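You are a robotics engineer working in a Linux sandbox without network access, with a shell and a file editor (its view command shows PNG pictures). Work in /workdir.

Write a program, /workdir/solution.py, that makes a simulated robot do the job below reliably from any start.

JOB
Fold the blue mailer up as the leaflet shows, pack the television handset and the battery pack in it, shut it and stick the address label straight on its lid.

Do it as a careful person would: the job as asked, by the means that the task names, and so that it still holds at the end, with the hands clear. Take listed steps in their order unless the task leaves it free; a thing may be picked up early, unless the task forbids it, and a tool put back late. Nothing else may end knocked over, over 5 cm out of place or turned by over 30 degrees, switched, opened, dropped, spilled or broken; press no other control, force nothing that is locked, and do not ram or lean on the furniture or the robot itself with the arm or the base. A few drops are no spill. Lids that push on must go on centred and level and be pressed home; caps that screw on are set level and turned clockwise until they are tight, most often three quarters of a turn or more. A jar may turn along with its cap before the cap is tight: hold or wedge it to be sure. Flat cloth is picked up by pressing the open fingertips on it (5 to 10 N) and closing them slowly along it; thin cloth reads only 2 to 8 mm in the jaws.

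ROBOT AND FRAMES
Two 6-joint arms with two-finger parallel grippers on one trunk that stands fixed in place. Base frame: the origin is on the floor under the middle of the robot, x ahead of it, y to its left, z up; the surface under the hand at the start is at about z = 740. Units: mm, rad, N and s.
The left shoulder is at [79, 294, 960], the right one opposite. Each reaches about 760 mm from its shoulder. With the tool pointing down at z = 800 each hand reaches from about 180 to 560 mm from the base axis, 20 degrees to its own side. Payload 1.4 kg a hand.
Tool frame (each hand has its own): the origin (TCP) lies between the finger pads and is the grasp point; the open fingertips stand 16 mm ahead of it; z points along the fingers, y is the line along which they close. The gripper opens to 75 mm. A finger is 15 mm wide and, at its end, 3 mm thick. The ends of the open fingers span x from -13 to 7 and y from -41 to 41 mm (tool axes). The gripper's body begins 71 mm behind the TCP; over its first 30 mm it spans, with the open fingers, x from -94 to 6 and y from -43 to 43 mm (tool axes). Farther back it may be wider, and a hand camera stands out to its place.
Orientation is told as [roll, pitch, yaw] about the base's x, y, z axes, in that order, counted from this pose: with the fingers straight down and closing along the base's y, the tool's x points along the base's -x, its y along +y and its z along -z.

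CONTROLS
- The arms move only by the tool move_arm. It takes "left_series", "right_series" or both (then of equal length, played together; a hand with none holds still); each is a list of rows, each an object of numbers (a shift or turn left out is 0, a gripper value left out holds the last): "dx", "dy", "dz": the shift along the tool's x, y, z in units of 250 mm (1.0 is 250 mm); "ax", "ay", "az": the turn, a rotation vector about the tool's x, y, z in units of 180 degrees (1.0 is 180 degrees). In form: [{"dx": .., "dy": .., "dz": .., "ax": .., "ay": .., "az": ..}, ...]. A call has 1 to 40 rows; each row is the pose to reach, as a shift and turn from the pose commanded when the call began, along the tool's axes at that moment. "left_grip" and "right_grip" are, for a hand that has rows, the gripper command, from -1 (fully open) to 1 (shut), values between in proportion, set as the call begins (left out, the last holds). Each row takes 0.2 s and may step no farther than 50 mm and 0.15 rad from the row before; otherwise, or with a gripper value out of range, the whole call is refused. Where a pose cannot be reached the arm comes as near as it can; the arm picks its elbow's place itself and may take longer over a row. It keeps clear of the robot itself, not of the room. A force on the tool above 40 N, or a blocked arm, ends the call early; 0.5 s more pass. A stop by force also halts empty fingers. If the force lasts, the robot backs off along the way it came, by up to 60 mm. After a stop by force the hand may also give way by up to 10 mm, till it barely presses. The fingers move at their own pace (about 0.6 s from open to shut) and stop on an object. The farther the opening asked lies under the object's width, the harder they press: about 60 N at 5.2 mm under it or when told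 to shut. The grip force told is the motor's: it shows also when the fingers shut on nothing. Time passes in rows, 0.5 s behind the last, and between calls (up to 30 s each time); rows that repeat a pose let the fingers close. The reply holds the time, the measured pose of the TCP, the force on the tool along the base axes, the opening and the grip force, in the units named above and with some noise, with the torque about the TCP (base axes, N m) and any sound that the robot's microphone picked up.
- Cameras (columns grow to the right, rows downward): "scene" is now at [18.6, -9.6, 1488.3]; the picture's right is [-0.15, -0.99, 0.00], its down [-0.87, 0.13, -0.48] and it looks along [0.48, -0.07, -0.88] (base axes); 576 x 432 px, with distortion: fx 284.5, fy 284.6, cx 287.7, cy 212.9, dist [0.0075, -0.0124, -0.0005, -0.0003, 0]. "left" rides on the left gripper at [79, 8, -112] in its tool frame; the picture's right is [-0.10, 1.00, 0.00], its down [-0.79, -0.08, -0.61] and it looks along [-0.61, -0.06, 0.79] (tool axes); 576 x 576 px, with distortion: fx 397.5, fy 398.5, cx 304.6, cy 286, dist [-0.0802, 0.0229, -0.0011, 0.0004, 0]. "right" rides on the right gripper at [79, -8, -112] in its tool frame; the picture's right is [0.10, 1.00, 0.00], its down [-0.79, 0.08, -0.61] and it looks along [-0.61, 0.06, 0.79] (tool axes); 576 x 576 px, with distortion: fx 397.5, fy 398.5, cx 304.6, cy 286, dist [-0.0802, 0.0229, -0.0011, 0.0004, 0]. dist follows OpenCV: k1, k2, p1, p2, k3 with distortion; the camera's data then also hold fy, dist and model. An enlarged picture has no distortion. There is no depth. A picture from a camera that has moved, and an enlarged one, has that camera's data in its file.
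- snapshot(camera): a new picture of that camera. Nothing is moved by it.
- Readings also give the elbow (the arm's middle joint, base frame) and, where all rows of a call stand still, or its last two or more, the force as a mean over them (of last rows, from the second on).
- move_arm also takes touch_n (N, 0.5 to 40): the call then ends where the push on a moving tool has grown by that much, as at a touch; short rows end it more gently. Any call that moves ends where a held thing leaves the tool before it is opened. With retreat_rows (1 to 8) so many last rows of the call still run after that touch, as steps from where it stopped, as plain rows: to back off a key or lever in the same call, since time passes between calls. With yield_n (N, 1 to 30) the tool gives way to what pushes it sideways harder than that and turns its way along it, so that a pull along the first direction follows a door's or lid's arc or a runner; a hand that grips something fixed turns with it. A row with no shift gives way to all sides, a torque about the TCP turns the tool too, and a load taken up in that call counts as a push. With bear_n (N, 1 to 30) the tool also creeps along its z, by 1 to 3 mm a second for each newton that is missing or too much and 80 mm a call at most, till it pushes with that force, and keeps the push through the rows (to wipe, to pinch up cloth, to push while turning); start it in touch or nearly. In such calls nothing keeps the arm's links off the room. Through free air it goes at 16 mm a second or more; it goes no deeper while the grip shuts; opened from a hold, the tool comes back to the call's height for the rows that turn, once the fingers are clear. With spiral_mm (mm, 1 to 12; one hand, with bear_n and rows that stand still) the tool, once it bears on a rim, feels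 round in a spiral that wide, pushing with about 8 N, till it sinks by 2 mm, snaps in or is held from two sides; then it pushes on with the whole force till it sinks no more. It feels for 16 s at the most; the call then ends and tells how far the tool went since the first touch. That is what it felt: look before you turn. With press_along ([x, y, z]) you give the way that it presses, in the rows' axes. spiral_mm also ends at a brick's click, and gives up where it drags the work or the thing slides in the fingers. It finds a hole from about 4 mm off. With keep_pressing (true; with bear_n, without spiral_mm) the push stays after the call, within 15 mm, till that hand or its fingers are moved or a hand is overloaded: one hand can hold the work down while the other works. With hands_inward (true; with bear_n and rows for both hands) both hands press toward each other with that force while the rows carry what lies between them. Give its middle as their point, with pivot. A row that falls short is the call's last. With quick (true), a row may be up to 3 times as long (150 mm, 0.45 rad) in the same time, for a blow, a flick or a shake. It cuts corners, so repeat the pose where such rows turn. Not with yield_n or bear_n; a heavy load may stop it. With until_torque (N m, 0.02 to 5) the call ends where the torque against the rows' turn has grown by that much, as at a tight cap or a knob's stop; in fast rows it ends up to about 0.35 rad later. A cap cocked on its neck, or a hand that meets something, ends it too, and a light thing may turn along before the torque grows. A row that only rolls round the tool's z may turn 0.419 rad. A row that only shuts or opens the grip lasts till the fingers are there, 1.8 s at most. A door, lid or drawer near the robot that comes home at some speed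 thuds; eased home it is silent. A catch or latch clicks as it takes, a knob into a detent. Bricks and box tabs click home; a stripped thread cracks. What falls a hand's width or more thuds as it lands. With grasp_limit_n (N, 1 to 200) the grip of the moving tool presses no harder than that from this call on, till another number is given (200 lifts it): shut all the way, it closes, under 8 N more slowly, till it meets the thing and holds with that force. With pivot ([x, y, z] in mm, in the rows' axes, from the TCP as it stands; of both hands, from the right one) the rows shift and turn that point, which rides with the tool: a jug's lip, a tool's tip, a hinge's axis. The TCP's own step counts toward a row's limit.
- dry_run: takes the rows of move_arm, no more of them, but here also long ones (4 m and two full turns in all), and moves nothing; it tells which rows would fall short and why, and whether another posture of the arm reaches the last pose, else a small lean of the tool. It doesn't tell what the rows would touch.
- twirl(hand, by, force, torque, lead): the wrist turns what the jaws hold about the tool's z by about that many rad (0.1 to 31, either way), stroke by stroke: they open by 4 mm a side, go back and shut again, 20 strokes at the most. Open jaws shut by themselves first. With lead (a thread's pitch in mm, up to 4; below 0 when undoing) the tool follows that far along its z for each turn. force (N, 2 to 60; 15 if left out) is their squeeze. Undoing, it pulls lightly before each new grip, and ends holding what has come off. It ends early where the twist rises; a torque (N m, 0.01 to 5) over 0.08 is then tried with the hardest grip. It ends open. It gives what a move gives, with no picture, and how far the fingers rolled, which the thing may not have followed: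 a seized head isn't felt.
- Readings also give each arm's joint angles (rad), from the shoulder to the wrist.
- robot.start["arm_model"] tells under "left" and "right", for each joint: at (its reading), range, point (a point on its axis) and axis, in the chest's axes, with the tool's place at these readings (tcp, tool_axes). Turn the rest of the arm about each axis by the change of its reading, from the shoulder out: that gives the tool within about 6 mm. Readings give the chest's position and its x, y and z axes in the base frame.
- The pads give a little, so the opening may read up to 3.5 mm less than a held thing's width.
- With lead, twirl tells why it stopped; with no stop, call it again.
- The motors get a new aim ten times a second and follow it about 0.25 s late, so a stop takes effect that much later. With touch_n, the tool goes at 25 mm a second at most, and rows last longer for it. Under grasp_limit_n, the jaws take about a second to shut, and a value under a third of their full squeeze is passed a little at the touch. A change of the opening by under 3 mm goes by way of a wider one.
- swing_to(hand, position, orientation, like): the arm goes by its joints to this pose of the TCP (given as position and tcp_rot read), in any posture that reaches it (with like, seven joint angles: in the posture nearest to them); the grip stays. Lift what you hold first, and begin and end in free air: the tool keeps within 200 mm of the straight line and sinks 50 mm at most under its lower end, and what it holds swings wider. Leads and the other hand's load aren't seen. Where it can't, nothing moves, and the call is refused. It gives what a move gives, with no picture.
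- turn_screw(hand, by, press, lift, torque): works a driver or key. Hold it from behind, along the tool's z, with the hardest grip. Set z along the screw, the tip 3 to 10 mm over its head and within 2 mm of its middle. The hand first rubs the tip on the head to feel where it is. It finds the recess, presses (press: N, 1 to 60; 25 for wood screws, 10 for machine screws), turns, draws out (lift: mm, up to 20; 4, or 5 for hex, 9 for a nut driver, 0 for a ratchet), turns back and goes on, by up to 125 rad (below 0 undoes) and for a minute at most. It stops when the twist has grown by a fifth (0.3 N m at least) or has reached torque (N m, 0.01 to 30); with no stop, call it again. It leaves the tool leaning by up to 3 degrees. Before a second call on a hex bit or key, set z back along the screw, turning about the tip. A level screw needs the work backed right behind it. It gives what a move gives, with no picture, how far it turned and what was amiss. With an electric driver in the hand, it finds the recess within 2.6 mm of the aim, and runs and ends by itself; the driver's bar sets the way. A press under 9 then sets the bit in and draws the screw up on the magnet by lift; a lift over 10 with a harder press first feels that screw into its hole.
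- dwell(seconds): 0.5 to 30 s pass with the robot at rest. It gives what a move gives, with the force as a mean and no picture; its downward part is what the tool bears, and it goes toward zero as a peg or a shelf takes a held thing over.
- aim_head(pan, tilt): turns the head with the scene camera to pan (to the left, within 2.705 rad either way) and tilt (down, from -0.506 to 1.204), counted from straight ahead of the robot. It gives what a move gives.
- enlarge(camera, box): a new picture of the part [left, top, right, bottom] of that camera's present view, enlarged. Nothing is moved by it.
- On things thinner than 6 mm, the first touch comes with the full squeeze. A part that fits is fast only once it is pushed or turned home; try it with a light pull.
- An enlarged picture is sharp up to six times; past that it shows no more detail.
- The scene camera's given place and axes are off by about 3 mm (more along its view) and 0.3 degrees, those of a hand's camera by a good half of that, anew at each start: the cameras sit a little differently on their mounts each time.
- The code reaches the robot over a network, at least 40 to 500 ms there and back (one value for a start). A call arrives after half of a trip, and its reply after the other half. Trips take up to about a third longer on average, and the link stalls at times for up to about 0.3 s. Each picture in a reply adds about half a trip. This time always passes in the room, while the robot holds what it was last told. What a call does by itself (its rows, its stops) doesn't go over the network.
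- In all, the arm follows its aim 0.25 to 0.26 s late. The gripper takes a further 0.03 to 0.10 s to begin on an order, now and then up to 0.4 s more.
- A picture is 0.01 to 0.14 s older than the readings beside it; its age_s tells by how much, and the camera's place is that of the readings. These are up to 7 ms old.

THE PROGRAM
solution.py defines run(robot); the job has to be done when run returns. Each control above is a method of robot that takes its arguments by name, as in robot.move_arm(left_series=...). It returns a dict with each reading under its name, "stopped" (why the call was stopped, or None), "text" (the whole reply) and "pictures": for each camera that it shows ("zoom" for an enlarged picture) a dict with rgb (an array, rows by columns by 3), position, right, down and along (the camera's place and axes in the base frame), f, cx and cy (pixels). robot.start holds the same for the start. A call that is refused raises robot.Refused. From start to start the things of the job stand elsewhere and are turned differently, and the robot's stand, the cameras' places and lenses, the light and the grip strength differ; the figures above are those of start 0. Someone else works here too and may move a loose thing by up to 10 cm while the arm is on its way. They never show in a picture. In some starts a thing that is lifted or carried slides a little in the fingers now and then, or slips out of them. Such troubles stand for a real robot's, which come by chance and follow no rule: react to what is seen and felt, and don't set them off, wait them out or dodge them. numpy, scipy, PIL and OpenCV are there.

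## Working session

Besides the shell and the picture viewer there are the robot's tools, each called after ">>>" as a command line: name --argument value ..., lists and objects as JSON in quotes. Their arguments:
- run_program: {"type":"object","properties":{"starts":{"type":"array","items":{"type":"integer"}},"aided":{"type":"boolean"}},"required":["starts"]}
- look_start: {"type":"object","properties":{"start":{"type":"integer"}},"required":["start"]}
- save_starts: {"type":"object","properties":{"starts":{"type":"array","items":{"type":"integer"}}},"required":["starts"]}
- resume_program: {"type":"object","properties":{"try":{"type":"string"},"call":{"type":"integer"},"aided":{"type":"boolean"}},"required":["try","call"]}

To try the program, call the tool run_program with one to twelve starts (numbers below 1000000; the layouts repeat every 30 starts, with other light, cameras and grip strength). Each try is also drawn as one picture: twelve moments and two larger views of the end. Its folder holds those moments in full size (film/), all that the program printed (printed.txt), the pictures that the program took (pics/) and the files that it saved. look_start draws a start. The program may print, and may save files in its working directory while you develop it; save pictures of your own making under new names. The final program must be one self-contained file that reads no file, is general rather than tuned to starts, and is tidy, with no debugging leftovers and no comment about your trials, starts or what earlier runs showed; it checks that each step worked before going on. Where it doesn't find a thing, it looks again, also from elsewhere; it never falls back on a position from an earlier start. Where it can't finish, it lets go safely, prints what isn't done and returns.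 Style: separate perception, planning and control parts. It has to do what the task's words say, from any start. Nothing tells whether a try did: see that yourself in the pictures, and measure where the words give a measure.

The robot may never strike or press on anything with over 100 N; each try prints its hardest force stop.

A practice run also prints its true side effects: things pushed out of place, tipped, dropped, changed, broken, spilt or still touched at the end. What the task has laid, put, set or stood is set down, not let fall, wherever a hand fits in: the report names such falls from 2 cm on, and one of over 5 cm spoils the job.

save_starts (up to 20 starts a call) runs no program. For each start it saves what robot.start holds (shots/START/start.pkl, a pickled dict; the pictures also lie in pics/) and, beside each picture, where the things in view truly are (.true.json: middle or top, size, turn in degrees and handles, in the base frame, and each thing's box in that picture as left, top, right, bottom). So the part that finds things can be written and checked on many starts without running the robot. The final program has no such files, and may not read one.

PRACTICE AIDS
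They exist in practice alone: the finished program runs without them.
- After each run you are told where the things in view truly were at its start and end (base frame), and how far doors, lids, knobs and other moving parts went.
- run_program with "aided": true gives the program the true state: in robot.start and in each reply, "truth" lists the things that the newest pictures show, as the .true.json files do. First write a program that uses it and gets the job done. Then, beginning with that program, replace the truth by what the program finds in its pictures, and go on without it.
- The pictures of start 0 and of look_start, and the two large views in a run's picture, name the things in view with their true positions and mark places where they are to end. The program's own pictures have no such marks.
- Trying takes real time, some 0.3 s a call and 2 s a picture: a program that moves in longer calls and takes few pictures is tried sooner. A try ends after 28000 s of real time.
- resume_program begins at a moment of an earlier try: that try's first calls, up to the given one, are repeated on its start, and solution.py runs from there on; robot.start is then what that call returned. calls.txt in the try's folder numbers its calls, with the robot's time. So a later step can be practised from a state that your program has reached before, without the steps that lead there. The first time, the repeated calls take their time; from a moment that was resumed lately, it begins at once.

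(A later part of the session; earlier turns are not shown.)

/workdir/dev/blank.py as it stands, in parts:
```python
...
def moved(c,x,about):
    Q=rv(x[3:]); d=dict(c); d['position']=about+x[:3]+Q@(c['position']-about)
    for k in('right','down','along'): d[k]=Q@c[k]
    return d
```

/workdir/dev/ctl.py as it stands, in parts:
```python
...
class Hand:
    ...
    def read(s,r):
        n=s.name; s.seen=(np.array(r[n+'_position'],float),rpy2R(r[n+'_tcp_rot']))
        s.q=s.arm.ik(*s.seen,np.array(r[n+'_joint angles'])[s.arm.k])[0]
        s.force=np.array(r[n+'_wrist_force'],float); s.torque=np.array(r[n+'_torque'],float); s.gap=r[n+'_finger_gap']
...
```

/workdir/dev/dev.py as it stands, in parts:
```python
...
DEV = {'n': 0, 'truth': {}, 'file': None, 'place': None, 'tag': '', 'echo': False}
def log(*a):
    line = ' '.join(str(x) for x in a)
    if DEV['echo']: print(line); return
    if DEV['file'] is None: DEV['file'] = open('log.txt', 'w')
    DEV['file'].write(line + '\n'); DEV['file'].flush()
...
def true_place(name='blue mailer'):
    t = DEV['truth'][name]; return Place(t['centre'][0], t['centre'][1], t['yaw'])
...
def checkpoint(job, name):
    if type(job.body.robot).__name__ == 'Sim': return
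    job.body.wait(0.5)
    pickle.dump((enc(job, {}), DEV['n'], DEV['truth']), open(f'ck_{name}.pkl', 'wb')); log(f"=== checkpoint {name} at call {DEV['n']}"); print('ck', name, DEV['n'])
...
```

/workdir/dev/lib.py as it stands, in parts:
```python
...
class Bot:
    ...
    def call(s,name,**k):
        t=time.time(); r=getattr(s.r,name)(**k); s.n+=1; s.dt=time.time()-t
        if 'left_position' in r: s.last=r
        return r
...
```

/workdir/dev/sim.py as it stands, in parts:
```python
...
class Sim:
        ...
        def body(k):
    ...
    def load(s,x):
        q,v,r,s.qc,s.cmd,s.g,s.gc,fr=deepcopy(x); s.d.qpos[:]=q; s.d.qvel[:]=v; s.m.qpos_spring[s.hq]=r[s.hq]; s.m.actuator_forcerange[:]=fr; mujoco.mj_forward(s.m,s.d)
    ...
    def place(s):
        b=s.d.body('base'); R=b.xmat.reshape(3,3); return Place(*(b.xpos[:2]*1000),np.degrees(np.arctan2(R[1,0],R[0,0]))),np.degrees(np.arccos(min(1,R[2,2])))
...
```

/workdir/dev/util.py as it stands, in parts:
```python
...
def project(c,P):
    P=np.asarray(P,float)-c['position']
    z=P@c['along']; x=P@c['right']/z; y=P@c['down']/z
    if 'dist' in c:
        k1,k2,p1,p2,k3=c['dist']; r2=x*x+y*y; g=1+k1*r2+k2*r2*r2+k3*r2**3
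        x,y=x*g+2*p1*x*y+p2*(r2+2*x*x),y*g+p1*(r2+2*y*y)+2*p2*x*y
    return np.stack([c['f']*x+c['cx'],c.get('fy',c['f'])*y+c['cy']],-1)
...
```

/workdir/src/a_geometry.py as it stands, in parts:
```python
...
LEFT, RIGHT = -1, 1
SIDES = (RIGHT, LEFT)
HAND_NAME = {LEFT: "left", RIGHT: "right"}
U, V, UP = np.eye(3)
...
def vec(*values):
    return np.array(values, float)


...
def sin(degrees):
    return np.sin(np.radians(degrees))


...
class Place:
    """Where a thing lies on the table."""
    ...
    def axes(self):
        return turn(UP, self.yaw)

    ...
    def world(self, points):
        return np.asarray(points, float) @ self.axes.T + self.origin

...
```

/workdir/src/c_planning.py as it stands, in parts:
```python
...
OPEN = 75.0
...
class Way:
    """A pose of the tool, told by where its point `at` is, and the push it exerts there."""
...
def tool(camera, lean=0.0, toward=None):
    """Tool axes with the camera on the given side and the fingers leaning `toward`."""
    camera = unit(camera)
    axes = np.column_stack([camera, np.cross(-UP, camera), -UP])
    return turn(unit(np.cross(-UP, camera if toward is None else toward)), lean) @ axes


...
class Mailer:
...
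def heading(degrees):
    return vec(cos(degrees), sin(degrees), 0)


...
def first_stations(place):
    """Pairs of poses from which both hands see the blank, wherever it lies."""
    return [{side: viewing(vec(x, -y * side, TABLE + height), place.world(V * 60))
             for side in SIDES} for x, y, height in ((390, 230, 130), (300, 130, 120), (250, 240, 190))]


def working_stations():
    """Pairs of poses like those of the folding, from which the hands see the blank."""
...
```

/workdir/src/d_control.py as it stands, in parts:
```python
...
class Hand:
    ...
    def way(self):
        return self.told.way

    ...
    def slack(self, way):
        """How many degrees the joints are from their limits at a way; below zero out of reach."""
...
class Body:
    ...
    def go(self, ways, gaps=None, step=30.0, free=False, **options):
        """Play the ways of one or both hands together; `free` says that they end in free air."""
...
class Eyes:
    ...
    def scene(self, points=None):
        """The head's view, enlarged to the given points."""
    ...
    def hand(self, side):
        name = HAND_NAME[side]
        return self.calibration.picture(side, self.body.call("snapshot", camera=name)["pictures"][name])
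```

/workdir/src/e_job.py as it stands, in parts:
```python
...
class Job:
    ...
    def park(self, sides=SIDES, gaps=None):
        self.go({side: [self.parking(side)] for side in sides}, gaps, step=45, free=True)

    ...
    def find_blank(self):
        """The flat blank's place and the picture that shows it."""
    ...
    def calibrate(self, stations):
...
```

```bash
cd /workdir; cat src/b_things.py | head -40; cat /tmp/t13.py; python3 - <<'E'
import json
for n in range(20):
    T={t['name']:t for t in json.load(open(f'/workdir/shots/{n}/pics/000_scene.true.json'))['things']}
    l=T.get('address label'); f=T.get('label feeder')
    print(n, l and (l['centre'],l['yaw'],l['size']), f and (f['centre'],f['size']))
print(l,f)
E
```

```text
# ======================================================================================
# Perception: the loose things
# ======================================================================================

Thing = namedtuple("Thing", "name length width bottom top")
HANDSET = Thing("television handset", 136, 42, 0, 17)
BATTERY = Thing("battery pack", 60, 45, 0, 16)
LABEL = Thing("address label", 85, 62, 75, 75)
FEEDER = Thing("label feeder", 122, 122, 0, 75)


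def corners(thing, margin=0.0):
    """A thing's corners in its own frame, whose x runs along its length."""
    x, y = thing.length / 2 + margin, thing.width / 2 + margin
    return np.array([(a * x, b * y, z) for z in (thing.top, thing.bottom)
                     for a, b in ((1, 1), (-1, 1), (-1, -1), (1, -1))], float)


def feeder_of(label):
    """The feeder's place from that of the label, whose x points to its free end."""
    return Place(*label.world(-40 * U)[:2], label.yaw)


def ramp(values, zero, one):
    return np.clip((values - zero) / (one - zero), 0, 1)


def outline_layer(picture, thing):
    """For each pixel, from 0 to 1, how far it may belong to the thing."""
    if thing is LABEL:
        return (ramp(picture.light - 2.5 * picture.green, 1.3, 1.55)
                * ramp(np.abs(picture.blue), 0.55, 0.35))
    foreign = [ramp(picture.green, -0.04, -0.11), ramp(picture.light, 0.6, 0.35),
               ramp(picture.blue, -0.25, -0.6)]
    return np.max(foreign, 0) * ramp(picture.blue, 0.45, 0.25)


def looks_like(picture, thing, place):
exec(open('/workdir/dev/h.py').read())
st=pickle.load(open('/workdir/shots/7/start.pkl','rb')); h=Hand(LEFT,st)
import json
for n in range(20):
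    T={t['name']:t for t in json.load(open(glob.glob(f'/workdir/shots/{n}/pics/*scene.true.json')[0]))['things']}
    m=T['blue mailer']; o=f"{n} box {m['centre'][0]:.0f},{m['centre'][1]:.0f},{m['yaw']:.0f}"
    for name,across in(('television handset',{0:42}),('battery pack',{0:45,90:60})):
        if name not in T: o+=' | none'; continue
        t=T[name]; p=Place(t['centre'][0],t['centre'][1],t['yaw'])
        g=next((g for g in grasps(p,across,(0,14,28,42)) if h.slack(on_thing(p.origin,g))>6),None)
        o+=f" | {p.x:.0f},{p.y:.0f},{p.yaw:.0f} d{np.hypot(p.x-79,p.y-294):.0f} "+(f"cam{g.camera:.0f} p{g.pitch} w{g.width}" if g else 'NONE')
    print(o)
0 ([371.0, -361.0, 815.0], -59.0, [62.0, 85.0, 0.0]) None
1 ([335.0, -378.0, 815.0], -108.0, [62.0, 85.0, 0.0]) None
2 ([475.0, -355.0, 815.0], -59.0, [62.0, 85.0, 0.0]) None
3 ([296.0, -366.0, 815.0], -75.0, [62.0, 85.0, 0.0]) None
4 ([372.0, -452.0, 815.0], -86.0, [62.0, 85.0, 0.0]) None
5 ([402.0, -470.0, 815.0], -95.0, [62.0, 85.0, 0.0]) None
6 ([429.0, -281.0, 815.0], -106.0, [62.0, 85.0, 0.0]) None
7 ([358.0, -464.0, 815.0], -115.0, [62.0, 85.0, 0.0]) None
8 ([361.0, -296.0, 815.0], -107.0, [62.0, 85.0, 0.0]) None
9 ([348.0, -474.0, 815.0], -86.0, [62.0, 85.0, 0.0]) None
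10 ([412.0, -429.0, 815.0], -83.0, [62.0, 85.0, 0.0]) None
11 ([383.0, -522.0, 815.0], -57.0, [62.0, 85.0, 0.0]) None
12 ([346.0, -385.0, 815.0], -78.0, [62.0, 85.0, 0.0]) None
13 ([413.0, -287.0, 815.0], -89.0, [62.0, 85.0, 0.0]) ([453.0, -286.0, 777.0], [120.0, 118.0, 75.0])
14 ([327.0, -414.0, 815.0], -104.0, [62.0, 85.0, 0.0]) ([366.0, -424.0, 777.0], [120.0, 118.0, 75.0])
15 ([425.0, -375.0, 815.0], -100.0, [62.0, 85.0, 0.0]) None
16 ([357.0, -322.0, 815.0], -121.0, [62.0, 85.0, 0.0]) ([392.0, -342.0, 777.0], [120.0, 118.0, 75.0])
17 ([388.0, -365.0, 815.0], -69.0, [62.0, 85.0, 0.0]) None
18 ([480.0, -360.0, 815.0], -54.0, [62.0, 85.0, 0.0]) None
19 ([426.0, -299.0, 815.0], -80.0, [62.0, 85.0, 0.0]) None
{'name': 'address label', 'centre': [426.0, -299.0, 815.0], 'size': [62.0, 85.0, 0.0], 'yaw': -80.0, 'tilt': 0, 'foot_top_z': [814.0, 816.0], 'box': [385, 195, 418, 225]} None
```

```bash
cd /workdir; cat src/b_perception.py; sed -n 40,140p src/b_things.py
```

```text
# ======================================================================================
# Perception: pictures, the flat blank and the calibration of the hands against it
# ======================================================================================

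CARD_TINT = 0.75            # log(blue / red) of the card, over that of the table


class Picture:
    """A picture with its camera's lens and place, and its colours measured against the table's."""

    def __init__(self, data):
        self.rgb = cv2.GaussianBlur(data["rgb"].astype(np.float32), (0, 0), 0.7)
        self.position = vec(*data["position"])
        self.axes = Rotation.from_matrix(
            np.column_stack([data["right"], data["down"], data["along"]])).as_matrix()
        self.focal = vec(data["f"], data.get("fy", data["f"]))
        self.centre = vec(data["cx"], data["cy"])
        self.distortion = data.get("dist", np.zeros(5))
        self.size = vec(*self.rgb.shape[1::-1])
        self.reading = None
        red, green, blue = np.log(self.rgb + 6).transpose(2, 0, 1)
        layers = np.dstack([blue - red, 2 * green - red - blue, self.rgb.sum(2)])
        table = self._table_colour(layers)
        self.blue = (layers[..., 0] - table[0]) / CARD_TINT
        self.green = layers[..., 1] - table[1]
        self.light = layers[..., 2] / table[2]

    def _table_colour(self, layers):
        """The colour that the greener of the plain pixels on the table top have."""
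        x, y = np.mgrid[270:640:4.0, -560:460:4.0]
        seen = self.sample(layers, self.project(np.stack([x, y, x * 0 + TABLE], -1))).reshape(-1, 3)
        plain = seen[(np.abs(seen[:, 0]) < 0.3) & (seen[:, 2] > 150) & (seen[:, 1] > 0.05)]
        if len(plain) < 30:
            return vec(0, 0.14, np.percentile(layers[..., 2], 80))
        return np.median(plain[plain[:, 1] >= np.percentile(plain[:, 1], 25)], 0)

    def moved(self, change):
        """The same picture with its camera shifted and turned (mm, rad)."""
        other = copy(self)
        other.position = self.position + change[:3]
        other.axes = rotation(change[3:]) @ self.axes
        return other

    def project(self, points):
        local = (points - self.position) @ self.axes
        flat = np.clip(local[..., :2] / np.maximum(local[..., 2:], 1), -1.3, 1.3)
        k1, k2, p1, p2, k3 = self.distortion
        x, y = flat[..., 0], flat[..., 1]
        r2 = x * x + y * y
        gain = 1 + r2 * (k1 + r2 * (k2 + r2 * k3))
        bent = np.stack([x * gain + 2 * p1 * x * y + p2 * (r2 + 2 * x * x),
                         y * gain + 2 * p2 * x * y + p1 * (r2 + 2 * y * y)], -1)
        return bent * self.focal + self.centre

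    def sample(self, layer, pixels):
        """A layer's values at pixels; not a number outside the picture."""
        pixels = pixels.astype(np.float32)
        return cv2.remap(layer, pixels[..., 0], pixels[..., 1], cv2.INTER_LINEAR,
                         borderMode=cv2.BORDER_CONSTANT, borderValue=np.nan)


class TopView:
    """A picture laid out on a level plane: rows run along x and columns along y."""

    def __init__(self, picture, height, cell, low=(100, -680), high=(860, 680)):
        self.low, self.cell = vec(*low), cell
        x, y = np.meshgrid(np.arange(low[0], high[0], cell), np.arange(low[1], high[1], cell),
                           indexing="ij")
        self.points = np.stack([x, y, np.full(x.shape, TABLE + height)], -1)
        pixels = picture.project(self.points)
        self.blue, self.green, self.light = (
            picture.sample(layer, pixels) for layer in (picture.blue, picture.green, picture.light))
        self.card = self.blue > 0.5
        self.table = (np.abs(self.blue) < 0.2) & (self.green > -0.08) & (self.light > 0.5)


def blank_mask(yaw, cell, radius):
    """The flat blank turned by a yaw, on a square grid round the middle of its base."""
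    mask = np.zeros((2 * radius + 1,) * 2, np.uint8)
    for panel in PANELS.values():
        corners = (panel.outline @ turn(UP, yaw).T)[:, 1::-1] / cell + radius
        cv2.fillPoly(mask, [np.round(corners * 16).astype(np.int32)], 1, shift=4)
    return mask


def match_blank(picture, near=None):
    """A coarse place of the flat blank, anywhere or near a given one; None if there is none."""
    cell, radius = 5.0, 62
    view = TopView(picture, CARD, cell)
    evidence = np.pad(view.card.astype(np.float32) - view.table, radius)
    allowed = np.ones(view.card.shape, bool)
    yaws = np.arange(-180, 180, 3.0)
    if near:
        allowed = np.linalg.norm(view.points - near.origin, axis=-1) < 70
        yaws = near.yaw + np.arange(-12, 13, 3.0)
    best, place = 0.0, None
    for yaw in yaws:
        mask = blank_mask(yaw, cell, radius).astype(np.float32)
        template = 3 * mask - 2 * cv2.dilate(mask, np.ones((7, 7)))
        score = cv2.matchTemplate(evidence, template, cv2.TM_CCORR) * allowed / mask.sum()
        if score.max() > best:
            best, place = score.max(), Place(*view.points.reshape(-1, 3)[score.argmax(), :2], yaw)
    return place if best > (0.15 if near else 0.6) else None


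def _rim():
    """Points along the flat blank's outer edge, and the directions away from the card."""
    mask = cv2.morphologyEx(blank_mask(0, 1.0, 300), cv2.MORPH_CLOSE, np.ones((7, 7)))
    points, normals = [], []
    for panel in PANELS.values():
        for a, b in zip(panel.outline, np.roll(panel.outline, -1, 0)):
            count = int(np.linalg.norm(b - a) / 6)
            normal = np.cross(unit(b - a), UP)
            for point in (a + (b - a) * (i + 0.5) / count for i in range(count)):
                u, v = (point + 5 * normal)[:2].round().astype(int) + 300
                at_tab = abs(point[0]) > 224 and 15 < abs(point[1]) < 41
                at_notch = abs(point[0]) < 12 and point[1] < 0
                if not (mask[u, v] or at_tab or at_notch):
                    points.append(point)
                    normals.append(normal)
    return np.array(points), np.array(normals)


RIM_POINTS, RIM_NORMALS = _rim()


def find_rim(picture, place, reach):
    """Where the picture steps from card to table, across the rim and within `reach` px of it."""
    points = place.world(RIM_POINTS)
    pixels = picture.project(points)
    normals = unit(picture.project(place.world(RIM_POINTS + RIM_NORMALS)) - pixels + 1e-9)
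    steps = np.arange(-reach - 4, reach + 4.1, 0.5)
    lines = pixels[:, None] + steps[:, None] * normals[:, None]
    blue, light = picture.sample(picture.blue, lines), picture.sample(picture.light, lines)
    valid = (blue[:, :-16] > 0.6) & (blue[:, 16:] < 0.35) & (light[:, 16:] > 0.55)
    fall = np.where(valid, blue[:, 6:-10] - blue[:, 10:-6], 0)
    found = fall.max(1) > 0.2
    near_peak = np.abs(np.arange(fall.shape[1]) - fall.argmax(1)[:, None]) <= 3
    weights = (np.maximum(fall, 0) * near_peak)[found]
    shifts = weights @ steps[8:-8] / weights.sum(1)
    return points[found], pixels[found] + shifts[:, None] * normals[found], normals[found]


def fit_blank(picture, place):
    """The place of the flat blank, refined from a coarse one; None if it does not fit."""
    for reach in (14, 7, 3):
        points, targets, normals = find_rim(picture, place, reach)
        if len(points) < 60:
            return None
        local = place.local(points)
        fit = least_squares(
            lambda p: ((picture.project(Place(*p).world(local)) - targets) * normals).sum(1),
            vec(place.x, place.y, place.yaw), loss="soft_l1", f_scale=1.0)
        place = Place(*fit.x)
    return place


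Sighting = namedtuple("Sighting", "place position axes spread")


def sight_blank(picture, guess):
    """The camera's pose against the flat blank, as if that lay exactly at the guess."""
    coarse = match_blank(picture, guess)
    if coarse is None:
        return None
    twist = np.radians(guess.yaw - coarse.yaw) * UP
    change = np.r_[guess.world(coarse.local(picture.position)) - picture.position, twist]
    scale = vec(1, 1, 1, 0.004, 0.004, 0.004)

    def misfit(trial):
        off = ((picture.moved(trial).project(points) - targets) * normals).sum(1)
        return np.r_[off, trial / scale / 40]

    for reach in (30, 18, 10, 5, 3):
        points, targets, normals = find_rim(picture.moved(change), guess, reach)
        if len(points) < 30:
            return None
        fit = least_squares(misfit, change, loss="soft_l1" if reach > 10 else "cauchy",
                            f_scale=max(0.7, reach / 8), x_scale=scale)
        change = fit.x
    if np.median(np.abs(fit.fun)) > 0.8:
        return None
    seen = picture.moved(change)
    return Sighting(guess, seen.position, seen.axes, 2 * np.linalg.inv(fit.jac.T @ fit.jac))


class Calibration:
    """How far the joints and the cameras' mounts are off, from sightings of the flat blank."""
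    SCENE = 0
    MOUNT = {SCENE: slice(0, 6), RIGHT: slice(6, 12), LEFT: slice(12, 18)}
    JOINTS = {RIGHT: slice(18, 24), LEFT: slice(24, 30)}
    PRIOR = np.r_[2.5, 2.5, 4, [0.004] * 3, [1.2, 1.2, 1.8, 0.002, 0.002, 0.002] * 2,
                  [0.015, 0.015, 0.015, 0.06, 0.06, 0.06] * 2]
    NOISE = {SCENE: vec(0.3, 0.3, 0.3, 3e-4, 3e-4, 3e-4),
             RIGHT: vec(1, 1, 1, 0.005, 0.005, 0.005), LEFT: vec(1, 1, 1, 0.005, 0.005, 0.005)}

    def __init__(self, hands, pictures):
        self.hands = hands
        self.mounts = {}
        for side, hand in hands.items():
            picture = Picture(pictures[hand.name])
            self.mounts[side] = (hand.read_axes.T @ (picture.position - hand.read_tcp),
                                 hand.read_axes.T @ picture.axes)
        self.values = np.zeros(30)
        self.places = []
        self.sightings = []

    def reading(self, camera, picture):
        """What the robot says of a camera's pose: the pose itself, or its arm's joints."""
        if camera == self.SCENE:
            return picture.position, picture.axes
        (shift, mount), hand = self.mounts[camera], self.hands[camera]
        axes = picture.axes @ mount.T
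        return hand.arm.solve(picture.position - axes @ shift, axes, hand.joints)[0]

    def pose(self, camera, reading, values):
        if camera == self.SCENE:
            position, axes = reading
        else:
            tcp, tool_axes = self.hands[camera].arm.pose(reading + values[self.JOINTS[camera]])
            shift, mount = self.mounts[camera]
            position, axes = tcp + tool_axes @ shift, tool_axes @ mount
        error = values[self.MOUNT[camera]]
        return position + axes @ error[:3], axes @ rotation(error[3:])

    def picture(self, camera, data):
        """A picture with its camera's pose corrected."""
        picture = Picture(data)
        picture.reading = self.reading(camera, picture)
        picture.position, picture.axes = self.pose(camera, picture.reading, self.values)
        return picture

    def learn(self, place, pictures):
        """Take in pictures of the blank lying near one place; tell how many each camera gave."""
        counts = dict.fromkeys(self.MOUNT, 0)
        for camera, picture in pictures:
            sighting = sight_blank(picture, place)
            if sighting:
                spread = sighting.spread + np.diag(self.NOISE[camera] ** 2)
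                whiten = np.linalg.inv(np.linalg.cholesky(spread))
                self.sightings.append((len(self.places), camera, picture.reading, sighting, whiten))
                counts[camera] += 1
        self.places.append(vec(place.x, place.y, place.yaw))
        fit = least_squares(self._misfit, np.r_[self.values, np.ravel(self.places)],
                            loss="soft_l1", f_scale=2.0,
                            x_scale=np.r_[self.PRIOR, np.ones(3 * len(self.places))])
        self.values, self.places = fit.x[:30], list(fit.x[30:].reshape(-1, 3))
        for side, hand in self.hands.items():
            hand.recalibrate(self.values[self.JOINTS[side]])
        log("calibration", counts, np.degrees(self.values[18:]), self.values[:18] / self.PRIOR[:18], "rms", np.sqrt((fit.fun[:-30 - 3 * len(self.places)].reshape(-1, 6) ** 2).mean(1)), self.places)  # DEV
        return counts

    def _misfit(self, unknowns):
        values, places, rows = unknowns[:30], unknowns[30:].reshape(-1, 3), []
        for index, camera, reading, seen, whiten in self.sightings:
            place = Place(*places[index])
            position, axes = self.pose(camera, reading, values)
            back = seen.place.axes @ place.axes.T
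            rows.append(whiten @ np.r_[seen.place.world(place.local(position)) - seen.position,
                                       rotvec(back @ axes @ seen.axes.T)])
        return np.r_[np.ravel(rows), values / self.PRIOR, np.ravel(places - self.places) / 30]
def looks_like(picture, thing, place):
    """Whether the print and the surroundings at a place are those of the thing."""
    def share(mask, margin=-3.0, shift=0.0):
        face = place.world(corners(thing, margin)[:4] + shift * U)
        total, area = cover(mask.astype(np.float32), picture.project(face))
        return total / max(area, 1)

    if thing is BATTERY:
        return share((picture.green > 0.3) & (picture.blue < -0.6)) > 0.5
    if thing is HANDSET:
        red = (picture.green < -0.3) & (picture.blue < -0.3)
        keys = picture.light > 1.2 * cv2.blur(picture.light, (15, 15))
        return 0.002 < share(red) < 0.1 and share(keys) > 0.03
    dark = (picture.light < 0.8) & (picture.blue < 0.5)
    return 0.02 < share(picture.light < 1.15) < 0.5 and share(dark, 20) - share(dark) / 3 > 0.3


def cover(layer, polygon):
    """The sum of a layer over a convex polygon, and the polygon's area."""
    low = np.clip(np.floor(polygon.min(0)).astype(int) - 1, 0, None)
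    patch = layer[low[1]:max(int(polygon[:, 1].max()) + 3, 0),
                  low[0]:max(int(polygon[:, 0].max()) + 3, 0)]
    if patch.size == 0:
        return 0.0, 0.0
    fine = np.zeros(np.array(patch.shape) * 4, np.uint8)
    hull = cv2.convexHull(np.round(((polygon - low) * 4 + 1.5) * 16).astype(np.int32))
    cv2.fillConvexPoly(fine, hull, 255, shift=4)
    mask = cv2.resize(fine, patch.shape[::-1], interpolation=cv2.INTER_AREA) / 255
    return (mask * patch).sum(), mask.sum()


def climb(score, start, steps, rounds=5):
    """Maximise a score by trying steps along each unknown, halving them round by round."""
    best, value = np.array(start, float), score(start)
    for size in 0.5 ** np.arange(rounds):
        for _ in range(8):
            before = value
            for move in np.vstack([steps, -steps]) * size:
                trial = score(best + move)
                if trial > value:
                    best, value = best + move, trial
            if value == before:
                break
    return best, value


def find_thing(picture, thing, near=None):
    """Where a thing lies (its yaw is that of its length, up to a half turn), or None."""
    layer = outline_layer(picture, thing)
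    scale = picture.focal[0] / np.linalg.norm(picture.position - vec(400, 0, TABLE))
    layer = np.maximum(layer, _small_holes(layer, (50 * scale) ** 2))

    def score(p):
        total, area = cover(layer, picture.project(Place(*p).world(corners(thing))))
        return total - area / 2

    for guess in _candidates(picture, thing, layer, near):
        place = Place(*climb(score, guess, np.diag([4.0, 4.0, 4.0]))[0])
        outline = picture.project(place.world(corners(thing)))
        total, area = cover(layer, outline)
        wide_total, wide_area = cover(layer, picture.project(place.world(corners(thing, 10))))
        whole = (outline > 0).all() and (outline < picture.size).all() and total > 0.82 * area
        alone = wide_total - total < 0.4 * (wide_area - area)
        if DEV.get("v"): print("   cand", thing.name, guess, whole, round(total / max(area, 1), 2), round((wide_total - total) / max(wide_area - area, 1), 2), looks_like(picture, thing, place))  # DEV
        if whole and alone and looks_like(picture, thing, place):
            return replace(place, yaw=180 + wrap(place.yaw, 180))
    return None


def _small_holes(layer, largest):
    labels, _ = ndimage.label(layer < 0.5)
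    holes = (np.bincount(labels.ravel()) < largest)[labels] & (labels > 0)
    return cv2.dilate(holes.astype(np.float32), np.ones((3, 3)))


def _candidates(picture, thing, layer, near):
    """The few places where a patch of about the thing's shape stands out best."""
    cell, radius = 4.0, 24
    view = TopView(picture, thing.top, cell)
    layer = np.nan_to_num(picture.sample(layer, picture.project(view.points)), nan=0.6)
    layer = np.pad(layer, radius, constant_values=0.6)
    grid = np.stack(np.mgrid[-radius:radius + 1, -radius:radius + 1], -1) * cell
    yaws, scores = np.arange(0, 180, 10.0), []
    for yaw in yaws:
        beyond = (np.abs(grid @ turn(UP, yaw)[:2, :2]) - corners(thing)[0, :2]).max(-1)
        inner, ring = beyond < 0, (beyond > 8) & (beyond < 24)
        template = (inner / inner.sum() - ring / ring.sum()).astype(np.float32)
        scores.append(cv2.matchTemplate(layer, template, cv2.TM_CCORR))
    best, turns = np.max(scores, 0), yaws[np.argmax(scores, 0)]
    if near:
        best[np.linalg.norm(view.points - near.origin, axis=-1) > 170] = 0
    best[view.points[..., 0] > (620 if thing is LABEL else 780)] = 0
    for _ in range(6):
        index = np.unravel_index(best.argmax(), best.shape)
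        if best[index] < 0.45:
            return
        yield vec(*view.points[index][:2], turns[index])
        best[np.linalg.norm(view.points - view.points[index], axis=-1) < 50] = 0
```

```bash
cd /workdir; cat > /tmp/t17.py <<'E'
exec(open('/workdir/dev/h.py').read())
import json
st=pickle.load(open('/workdir/shots/7/start.pkl','rb')); H={s:Hand(s,st) for s in SIDES}
def ax(phi,pitch,cam):
    d=heading(90+phi); side=np.cross(UP,d)*cam   # cam=+1: camera on the left of the approach
    return tool(side,90-pitch,d)
L=[]
for n in range(20):
    T={t['name']:t for t in json.load(open(f'/workdir/shots/{n}/pics/000_scene.true.json'))['things']}; l=T['address label']; L.append(Place(*l['centre'][:2],l['yaw']))
L+= [Place(290,-290,-120),Place(290,-290,-55),Place(290,-520,-120),Place(290,-520,-55),Place(480,-520,-120),Place(480,-520,-55),Place(480,-280,-120),Place(480,-280,-55)]
for pitch in (10,30):
  for cam in (1,-1):
    for phi in (-90,-60,-30,0,30,45,60,90):
        s=[H[RIGHT].slack(Mailer(p,{}).way((20*sin(phi),-32,75),ax(phi,pitch,cam))) for p in L]
        print(pitch,cam,phi,''.join('#' if x>10 else '+' if x>3 else '.' for x in s))
E
python3 /tmp/t17.py
```

```text
10 1 -90 ..............+.......#.....
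10 1 -60 ............................
10 1 -30 .........................#..
10 1 0 ..#........#......#......+.+
10 1 30 ..+..+....+......#.#....+..+
10 1 45 .....#.......#.#...+....#...
10 1 60 ......#......+.+...+....+...
10 1 90 ......+.+.................+.
10 -1 -90 +.#.+#...++.#....+#........+
10 -1 -60 .#...#.+.....#.+...+....+...
10 -1 -30 ......+.........+.......#.+.
10 -1 0 ..........................+.
10 -1 30 ............................
10 -1 45 ........................+...
10 -1 60 ............................
10 -1 90 ............................
30 1 -90 ........+..+.............#..
30 1 -60 ..#........#......#.+....#.+
30 1 -30 ..#..+....+#...+..#......#.#
30 1 0 #.#.##...+##+..+.##+....##.#
30 1 30 #+#.##++.+#.+#.#.###....#.##
30 1 45 #.+.####++#.##.#.#.#.+..#.##
30 1 60 ....+##+#.+.##.#++.#.#..#.#.
30 1 90 .#....#+#....+++#.........#.
30 -1 -90 ###.##.#.####+#+.###..#..#.#
30 -1 -60 .##.#####+#++########.#.##.#
30 -1 -30 ..#..+###.+..#.##.##....#.##
30 -1 0 .....+#...+....+#.......#.#.
30 -1 30 ........................+.#.
30 -1 45 ..........................#.
30 -1 60 .....................+....+.
30 -1 90 ............................
```

```bash
cd /workdir; cat dev/r1.py dev/r2.py dev/r9.py; cat dev/oracle.py; cat dev/build.py; cat >> /tmp/t17.py <<'E'
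print()
for pitch in (40,50,60):
  for cam in (1,-1):
    for phi in (-30,-15,0,15,30):
        s=[H[RIGHT].slack(Mailer(p,{}).way((20*sin(phi),-32,75),ax(phi,pitch,cam))) for p in L]
        print(pitch,cam,phi,''.join('#' if x>10 else '+' if x>3 else '.' for x in s))
E
python3 /tmp/t17.py | tail -30
```

```text
@guarded
def run(robot):
    take_truth(robot.start); j=Job(robot)
    j.park(gaps={1:OPEN,-1:OPEN}); j.find_blank(); log('found',j.mailer.place,true_place())
    j.eyes.scene(np.array([(x,y,740.) for x in(190,720) for y in(-600,600)]))
    j.eyes.hand(LEFT); j.eyes.hand(RIGHT)
    j.calibrate(first_stations(j.mailer.place)); log('placed',j.mailer.place,true_place())
    p=j.mailer.place; m=Mailer(Place(max(p.x,330),max(p.y,-40),-90),{})
    j.calibrate(working_stations(m)); log('placed',j.mailer.place,true_place())
    j.go({s:[Way(vec(200,-420*s,985),TOOL_DOWN)] for s in SIDES},{1:0,-1:0},step=45); j.eyes.scene(); j.eyes.hand(LEFT); j.eyes.hand(RIGHT)
    c=j.eyes.calibration; pickle.dump((c.values,c.places,[(i,k,r,tuple(s)[1:],vars(s.place),w) for i,k,r,s,w in c.sightings],DEV['truth']),open('cal.pkl','wb'))
@guarded
def run(robot):
    DEV['quiet']=('scene','hand','park','checkpoint','lift_off','bear','watch','calibrate','reach')
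    j=restore(robot,'043','back')
    j.shift_to(WORK_PLACE); watch(j,'shift')
    j.fold_front_wall()
    if watch(j,'front')['front']<70: return
    for s in (LEFT,RIGHT): j.fold_ears(s,('front','back')); shot(j)
    A=watch(j,'ears')
    if min(A[w+' ear',s] for w in('front','back') for s in SIDES)<70: return
    DEV['hook']=lambda tag: shot(j,tag,(RIGHT,LEFT))
    j.roll_side_wall(LEFT); watch(j,'sideL')
def things(j):
    for n in('television handset','battery pack'):
        t=DEV['truth'][n]; log('   ',n,j.mailer.place.local(vec(*t['centre'])).round(),round(wrap(t['yaw']-j.mailer.place.yaw)),t.get('tilt'),'age',DEV['n']-t['n'])
@guarded
def run(robot):
    DEV['quiet']=('scene','hand','park','checkpoint','bear','watch','calibrate','reach','lift_off'); DEV['plan']=1
    j=restore(robot,'073','walls')
    j.grip_tray(RIGHT,Place(370,-10,-90)); j.release_tray(RIGHT); j.park(); shot(j)
    for th,spot in((BATTERY,(470,380)),(HANDSET,(330,375))): j.stow(th,j.locate(th),spot)
    j.park(); j.eyes.scene(); things(j)
    j.grip_tray(RIGHT,Place(400,70,-90)); j.release_tray(RIGHT); watch(j,'stowed')
    for th in(HANDSET,BATTERY):
        j.park([LEFT]); j.pack(th,j.locate(th)); j.park([LEFT]); shot(j); things(j)
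    watch(j,'packed')
ORA=[]
def oracle(j,side,way,other,d,span=(-42,96),step=6.):
    """margin (mm) by which `way` may be moved along d before the robot refuses"""
    hs,hb=j.hands[side],j.hands[-side]; xs=np.arange(*span,step)
    wa=[hs.way.toward(way.moved(d*xs[0]),t) for t in(.3,.6)]+[way.moved(d*x,way.force) for x in xs]
    wb=[hb.way.toward(other,t) for t in(.3,.6)]+[other]
    ra=None
    while ra is None and len(wa)>4:
        try: ra=hs.plan(wa)
        except Setback: wa=wa[:-3]
    try: rb=hb.plan(wb)
    except Setback: return -99,'reach'
    if ra is None: return -99,'reach'
    rb+=rb[-1:]*(len(ra)-3)
    text=j.body.robot.dry_run(**{hs.name+'_series':hs.series(ra),hb.name+'_series':hb.series(rb)})['text']
    Q=lambda h,rs:np.array([h.arm.solve(r.tcp,r.axes,r.goal)[0] for r in rs])
    ORA.append((side,Q(hs,ra),Q(hb,rb[2:3])[0],text)); pickle.dump(ORA,open('ora.pkl','wb'))
    m=re.findall(r'(left|right) hand would fall short: row ([\d, ]+)\(row (\d+): ([^;]*); short by ([\d.]+) mm',text)
    if not m: return round(xs[len(ra)-3]),'free'
    rows=[int(x) for x in m[0][1].replace(',',' ').split()]; first=len(ra)
    if first not in rows: return round(xs[len(ra)-3]),'free*'
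    while first-1 in rows: first-=1
    return (round(xs[first-3]-step/2) if first>2 else -99),m[0][0][0]+m[0][3][-9:]
"""python3 dev/build.py [extra dev files...] -> solution.py ; 'final' strips development lines"""
import sys,glob,re
src=''.join(open(f).read() for f in sorted(glob.glob('/workdir/src/*.py')))
if sys.argv[1:]==['final']:
    src=''.join(l for l in src.splitlines(True) if not l.rstrip().endswith('# DEV'))
else:
    src+=open('/workdir/dev/dev.py').read()+''.join('\n'+open(f).read() for f in sys.argv[1:])
compile(src,'solution.py','exec'); open('/workdir/solution.py','w').write(src); print(len(src.splitlines()),'lines')
40 1 -30 +.#.+#....##.....+#+.....#.#
40 1 -15 #.#.##...###++.+.##+....##.#
40 1 0 #.#.##++.####+.#.###....##.#
40 1 15 #.#.##+#.#####+#.###.#.#####
40 1 30 ########.##.####.###.#..#.##
40 -1 -30 .##.+####.#..#+##.###.+.#.##
40 -1 -15 .++..##+#.+..#.##..##...#.##
40 -1 0 .....+#.+....+.##..+....#.#.
40 -1 15 ......#......+.+...+....#.#.
40 -1 30 ......+.................+.#.
50 1 -30 #.#.##...+##+....###.....#.#
50 1 -15 #.#.##.+.#####.#.###....##.#
50 1 0 #.#.####.#####.#.###.+.+##.#
50 1 15 #+#.####+#######.###.#.#####
50 1 30 ########+##+####+###.#.+#.##
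50 -1 -30 +##.#####+#.+########.#.#.##
50 -1 -15 .#+.#####+#..#+##+.##.+.#.##
50 -1 0 .....+###....#.##..#....#.#.
50 -1 15 ......#++....#.##..+....#.#.
50 -1 30 ......#.........+.........#.
60 1 -30 #.#.##...####....###.....#.#
60 1 -15 #+#.##.#.#####+#.###.+.+##.#
60 1 0 ###+############.###.#.###.#
60 1 15 ####################.#.#####
60 1 30 ####################.#.##.##
60 -1 -30 ###.#######.#########.#.#.##
60 -1 -15 .#+.#####+#.######.##.#.#.##
60 -1 0 .#...+###....####..##.#.#.#.
60 -1 15 .+....###....#+##..+....#.#.
60 -1 30 ......#.#.......#.........#.
```

```bash
cd /workdir; cat > dev/r11.py <<'E'
def lab_axes(phi,pitch,cam):
    d=heading(90+phi); return tool(np.cross(UP,d)*cam,90-pitch,d)
def peek(j,tag,pts,cams=(LEFT,)):
    j.eyes.scene(pts)
    for s in cams:
        p=j.eyes.hand(s); px=p.project(pts); lo=np.clip(px.min(0)-10,0,500); hi=np.clip(px.max(0)+10,lo+60,576)
        j.body.call('enlarge',camera=HAND_NAME[s],box=np.r_[lo,hi].round().astype(int).tolist())
    log('##',tag,DEV['truth']['address label'])
def around(p,r=70): return p+np.array([(a,b,c) for a in(-r,r) for b in(-r,r) for c in(-r,r)])*0.8
@guarded
def run(robot):
    DEV['quiet']=('scene','hand','park','checkpoint','bear','watch','calibrate','reach','lift_off','peek'); DEV['plan']=1
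    j=Job(robot); j.park(gaps={1:OPEN,-1:0}); j.find_blank()
    j.calibrate(first_stations(j.mailer.place)); j.calibrate(working_stations())
    t=true_place(); p=j.mailer.place; j.bias=(p.x-t.x,p.y-t.y,p.yaw-t.yaw); log('bias',j.bias)
    t=true_place('address label'); L=Mailer(Place(t.x+j.bias[0],t.y+j.bias[1],t.yaw),{}); DEV['place']=L.place
    j.go({LEFT:[Way(vec(400,-70,830),tool(UP*0.001-U,70,-V))]},step=45,free=True)
    ax=lab_axes(0,45,1); g=L.way((0,-28,75),ax)
    j.go({RIGHT:[g.moved(-80*g.axes@UP)]},{RIGHT:40},step=45,free=True)
    pts=around(L.place.world((0,-10,75)),55); peek(j,'before',pts,(LEFT,RIGHT)); checkpoint(j,'over')
    j.go({RIGHT:[g.moved(rows=3)]},step=12); peek(j,'astride',pts,(LEFT,RIGHT))
    j.go({RIGHT:[g.moved(rows=6)]},{RIGHT:0}); peek(j,'shut',pts,(LEFT,RIGHT))
    for d in (15,40,80):
        w=g.moved(L.place.axes@vec(0,-0.3,1)*d); j.go({RIGHT:[w]},step=6); peek(j,'up%d'%d,around(w.point+L.place.axes@vec(0,30,-25)))
    checkpoint(j,'held')
E
python3 dev/build.py dev/aided.py dev/r11.py
```

```text
1913 lines
```

>>> run_program --starts '[19]' --aided true

```text
start 19: the program ran to its end; ended at 68 s after 61 calls; force stops 0; side effects: order label is still touched; picture: runs/079_start19/film.png
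truly, at the start (base frame, mm): blue mailer middle [344.0, -33.0, 741.0], turned -100.0 degrees; television handset middle [586.0, 404.0, 749.0], turned -23.0 degrees; blue mailer inside top [348.0, -34.0, 743.0], turned -100.0 degrees; battery pack middle [577.0, 236.0, 748.0], turned 178.0 degrees; address label middle [426.0, -299.0, 815.0], turned -80.0 degrees; blue mailer right outer wall middle [321.0, -160.0, 741.0], turned to -0.0 degrees (shut 90.0, open 0.0); blue mailer right front ear middle [241.0, -135.0, 741.0], turned to -0.0 degrees (shut 90.0, open 0.0); blue mailer right wall top middle [315.0, -193.0, 741.0], turned to 0.0 degrees (shut 90.0, open 0.0); blue mailer front wall middle [261.0, -18.0, 741.0], turned to -0.0 degrees (shut 90.0, open 0.0); blue mailer right back ear middle [405.0, -165.0, 741.0], turned to 0.0 degrees (shut 90.0, open 0.0); blue mailer right inner wall middle [310.0, -226.0, 741.0], turned to 0.0 degrees (shut 90.0, open 0.0); blue mailer back wall middle [427.0, -48.0, 741.0], turned to -0.0 degrees (shut 90.0, open 0.0); blue mailer left front ear middle [283.0, 98.0, 741.0], turned to -0.0 degrees (shut 90.0, open 0.0); blue mailer left inner wall middle [379.0, 160.0, 741.0], turned to 0.0 degrees (shut 90.0, open 0.0); blue mailer left wall top middle [373.0, 127.0, 741.0], turned to 0.0 degrees (shut 90.0, open 0.0); blue mailer left outer wall middle [367.0, 94.0, 741.0], turned to -0.0 degrees (shut 90.0, open 0.0)
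truly, at the end (base frame, mm): blue mailer middle [344.0, -33.0, 741.0], turned -100.0 degrees; blue mailer inside top [348.0, -34.0, 743.0], turned -100.0 degrees; address label middle [391.0, -303.0, 881.0], turned -80.0 degrees; blue mailer back wall middle [427.0, -48.0, 741.0], turned to -0.0 degrees (shut 90.0, open 0.0); blue mailer lid middle [509.0, -63.0, 741.0], turned to -0.0 degrees (shut 90.0, open 0.0); blue mailer right back ear middle [405.0, -165.0, 741.0], turned to 0.0 degrees (shut 90.0, open 0.0); blue mailer left back ear middle [447.0, 69.0, 741.0], turned to 0.0 degrees (shut 90.0, open 0.0); blue mailer right outer wall middle [321.0, -160.0, 741.0], turned to -0.0 degrees (shut 90.0, open 0.0); blue mailer right lid wing middle [490.0, -170.0, 741.0], turned to 0.0 degrees (shut 90.0, open 0.0); label feeder middle [465.0, -292.0, 777.0], turned -80.0 degrees; blue mailer front wall middle [261.0, -18.0, 741.0], turned to -0.0 degrees (shut 90.0, open 0.0); blue mailer left outer wall middle [367.0, 94.0, 741.0], turned to -0.0 degrees (shut 90.0, open 0.0); blue mailer left lid wing middle [528.0, 45.0, 741.0], turned to 0.0 degrees (shut 90.0, open 0.0); blue mailer right wall top middle [315.0, -193.0, 741.0], turned to 0.0 degrees (shut 90.0, open 0.0); blue mailer right inner wall middle [310.0, -226.0, 741.0], turned to 0.0 degrees (shut 90.0, open 0.0); blue mailer tuck flap middle [587.0, -76.0, 741.0], turned to -0.0 degrees (shut 90.0, open 0.0)
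truly, parts that move: blue mailer right outer wall turns from 90 (shut) to 0 (open) degrees: -0 at the start, -0 to -0 on the way, -0 at the end; blue mailer right front ear turns from 90 (shut) to 0 (open) degrees: -0 at the start, -0 to -0 on the way, -0 at the end; blue mailer right wall top turns from 90 (shut) to 0 (open) degrees: 0 at the start, 0 to 0 on the way, 0 at the end; blue mailer front wall turns from 90 (shut) to 0 (open) degrees: -0 at the start, -0 to -0 on the way, -0 at the end; blue mailer right back ear turns from 90 (shut) to 0 (open) degrees: 0 at the start, 0 to 0 on the way, 0 at the end; blue mailer right inner wall turns from 90 (shut) to 0 (open) degrees: 0 at the start, 0 to 0 on the way, 0 at the end; blue mailer back wall turns from 90 (shut) to 0 (open) degrees: -0 at the start, -0 to -0 on the way, -0 at the end; blue mailer left front ear turns from 90 (shut) to 0 (open) degrees: -0 at the start, -0 to -0 on the way, -0 at the end
ck over 36
ck held 61
```

```bash
cd /workdir; cut -c1-260 runs/079*/log.txt; cat dev/sheet.py; ls runs/079*/pics/*.png | xargs -n1 basename | tr '\n' ' '
```

```text
calibration {0: 1, 1: 3, -1: 3} [ 0.4 -0.1  0.5 -0.2  0.4  2.1  0.1  0.8 -0.1  0.5  0.4  0.7] [-0.4  0.   0.3 -0.2 -0.3 -0.6  0.8  0.   0.5  0.   0.1 -0.1 -0.   0.4  0.8  0.1  0.1  0.1] rms [0.3 0.3 0.4 0.4 0.6 0.7 0.2] [array([ 341.1,  -33.2, -100.1])]
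calibration {0: 1, 1: 4, -1: 4} [ 0.3  0.1  0.6 -0.6  0.6  1.9 -0.2  0.5  0.1  0.3  0.2  0.5] [-0.4 -0.1  0.4 -0.2 -0.3 -1.1  0.8  0.2  0.2 -0.3  0.6  0.2 -0.6  0.1  0.9  0.2 -0.1  0.1] rms [0.7 0.5 0.2 0.7 0.8 0.8 0.2 0.4 0.6 0.6 0.7 0.7 0.5 0.4 0.4 0.1] [arr
bias (np.float64(-2.5710184673750973), np.float64(-0.12455521094998545), np.float64(-0.03568210576932529))
[29] run<run t=42 |l[-230   20   91] P[ 0.9 -0.2  0.6] g0 plan[-230   17   90][0 0 0] box(344,-33,-100,t0)
[30] run<run t=45 |r[  2 -85 133] P[-1.4  5.6 -5. ] g40 plan[  0 -85 132][0 0 0]
## before {'name': 'address label', 'centre': [426.0, -299.0, 815.0], 'size': [62.0, 85.0, 0.0], 'yaw': -80.0, 'tilt': 0, 'foot_top_z': [814.0, 816.0], 'n': 35}
=== checkpoint over at call 36
[37] run<run t=51 |r[  0 -27  74] P[ 0.2 -0.   0.2] g40 plan[  0 -28  75][0 0 0]
## astride {'name': 'address label', 'centre': [426.0, -299.0, 815.0], 'size': [62.0, 85.0, 0.0], 'yaw': -80.0, 'tilt': 0, 'foot_top_z': [814.0, 816.0], 'n': 42}
[43] run<run t=56 |r[  4 -19  82] P[-0.1 -0.8 -0.8] g0 plan[  0 -28  75][0 0 0]
## shut {'name': 'address label', 'centre': [434.0, -301.0, 825.0], 'size': [62.0, 85.0, 0.0], 'yaw': -80.0, 'tilt': 1, 'foot_top_z': [815.0, 835.0], 'n': 48}
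[49] run<run t=59 |r[  3 -27  96] P[-0.   0.2 -0. ] g0 plan[  0 -32  90][0 0 0]
## up15 {'name': 'address label', 'centre': [424.0, -299.0, 832.0], 'size': [62.0, 85.0, 0.0], 'yaw': -80.0, 'tilt': 22, 'foot_top_z': [815.0, 849.0], 'n': 52}
[53] run<run t=62 |r[  1 -37 117] P[-0.   0.1 -0.3] g0 plan[  0 -40 115][0 0 0]
## up40 {'name': 'address label', 'centre': [408.0, -300.0, 843.0], 'size': [62.0, 85.0, 0.0], 'yaw': -80.0, 'tilt': 41, 'foot_top_z': [815.0, 871.0], 'n': 56}
[57] run<run t=66 |r[  1 -51 158] P[-0.6  2.5 -2.5] g0 plan[  0 -52 155][0 0 0]
## up80 {'name': 'address label', 'centre': [391.0, -303.0, 880.0], 'size': [62.0, 85.0, 0.0], 'yaw': -80.0, 'tilt': 49, 'foot_top_z': [849.0, 912.0], 'n': 60}
=== checkpoint held at call 61
real time 107
import sys,glob
from PIL import Image,ImageDraw
def sheet(files,out,cols=3,w=576):
    ims=[Image.open(f).convert('RGB') for f in files]
    ims=[i.resize((w,int(i.height*w/i.width)),Image.LANCZOS) for i in ims]
    h=max(i.height for i in ims); rows=(len(ims)+cols-1)//cols
    W=Image.new('RGB',(w*min(cols,len(ims)),h*rows))
    for k,(i,f) in enumerate(zip(ims,files)):
        ImageDraw.Draw(i).text((3,3),f.split('/')[-1][:-4],fill=(255,0,0),font_size=14); W.paste(i,((k%cols)*w,(k//cols)*h))
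    W.save(out)
if __name__=='__main__':
    run=sorted(glob.glob('/workdir/runs/'+sys.argv[1]+'*'))[-1]
    cols=int(sys.argv[2]); w=int(sys.argv[3]); fs=[]
    for p in sys.argv[4:]: fs+=sorted(glob.glob(run+'/'+(p if '/' in p else 'pics/'+p)+'*.png'))
    sheet(fs,'/workdir/pics/s.png',cols,w); print(run,len(fs))
000_left.png 000_right.png 000_scene.png 002_scene.png 003_zoom.png 005_right.png 006_left.png 009_right.png 010_left.png 012_right.png 013_left.png 016_zoom.png 018_right.png 019_left.png 023_right.png 024_left.png 026_right.png 027_left.png 030_right.png 031_left.png 033_zoom.png 037_zoom.png 038_left.png 039_zoom.png 040_right.png 042_zoom.png 045_zoom.png 046_left.png 047_zoom.png 049_right.png 050_zoom.png 052_zoom.png 053_left.png 054_zoom.png 055_right.png 056_zoom.png 059_zoom.png 060_left.png 061_zoom.png 063_zoom.png 065_left.png 066_zoom.png 068_zoom.png 069_left.png 070_zoom.png 
```

```bash
cd /workdir; python3 dev/sheet.py 079 4 400 037 039 040 042 047 050 054 056 061 066 070 068
```

```text
/workdir/runs/079_start19 12
```

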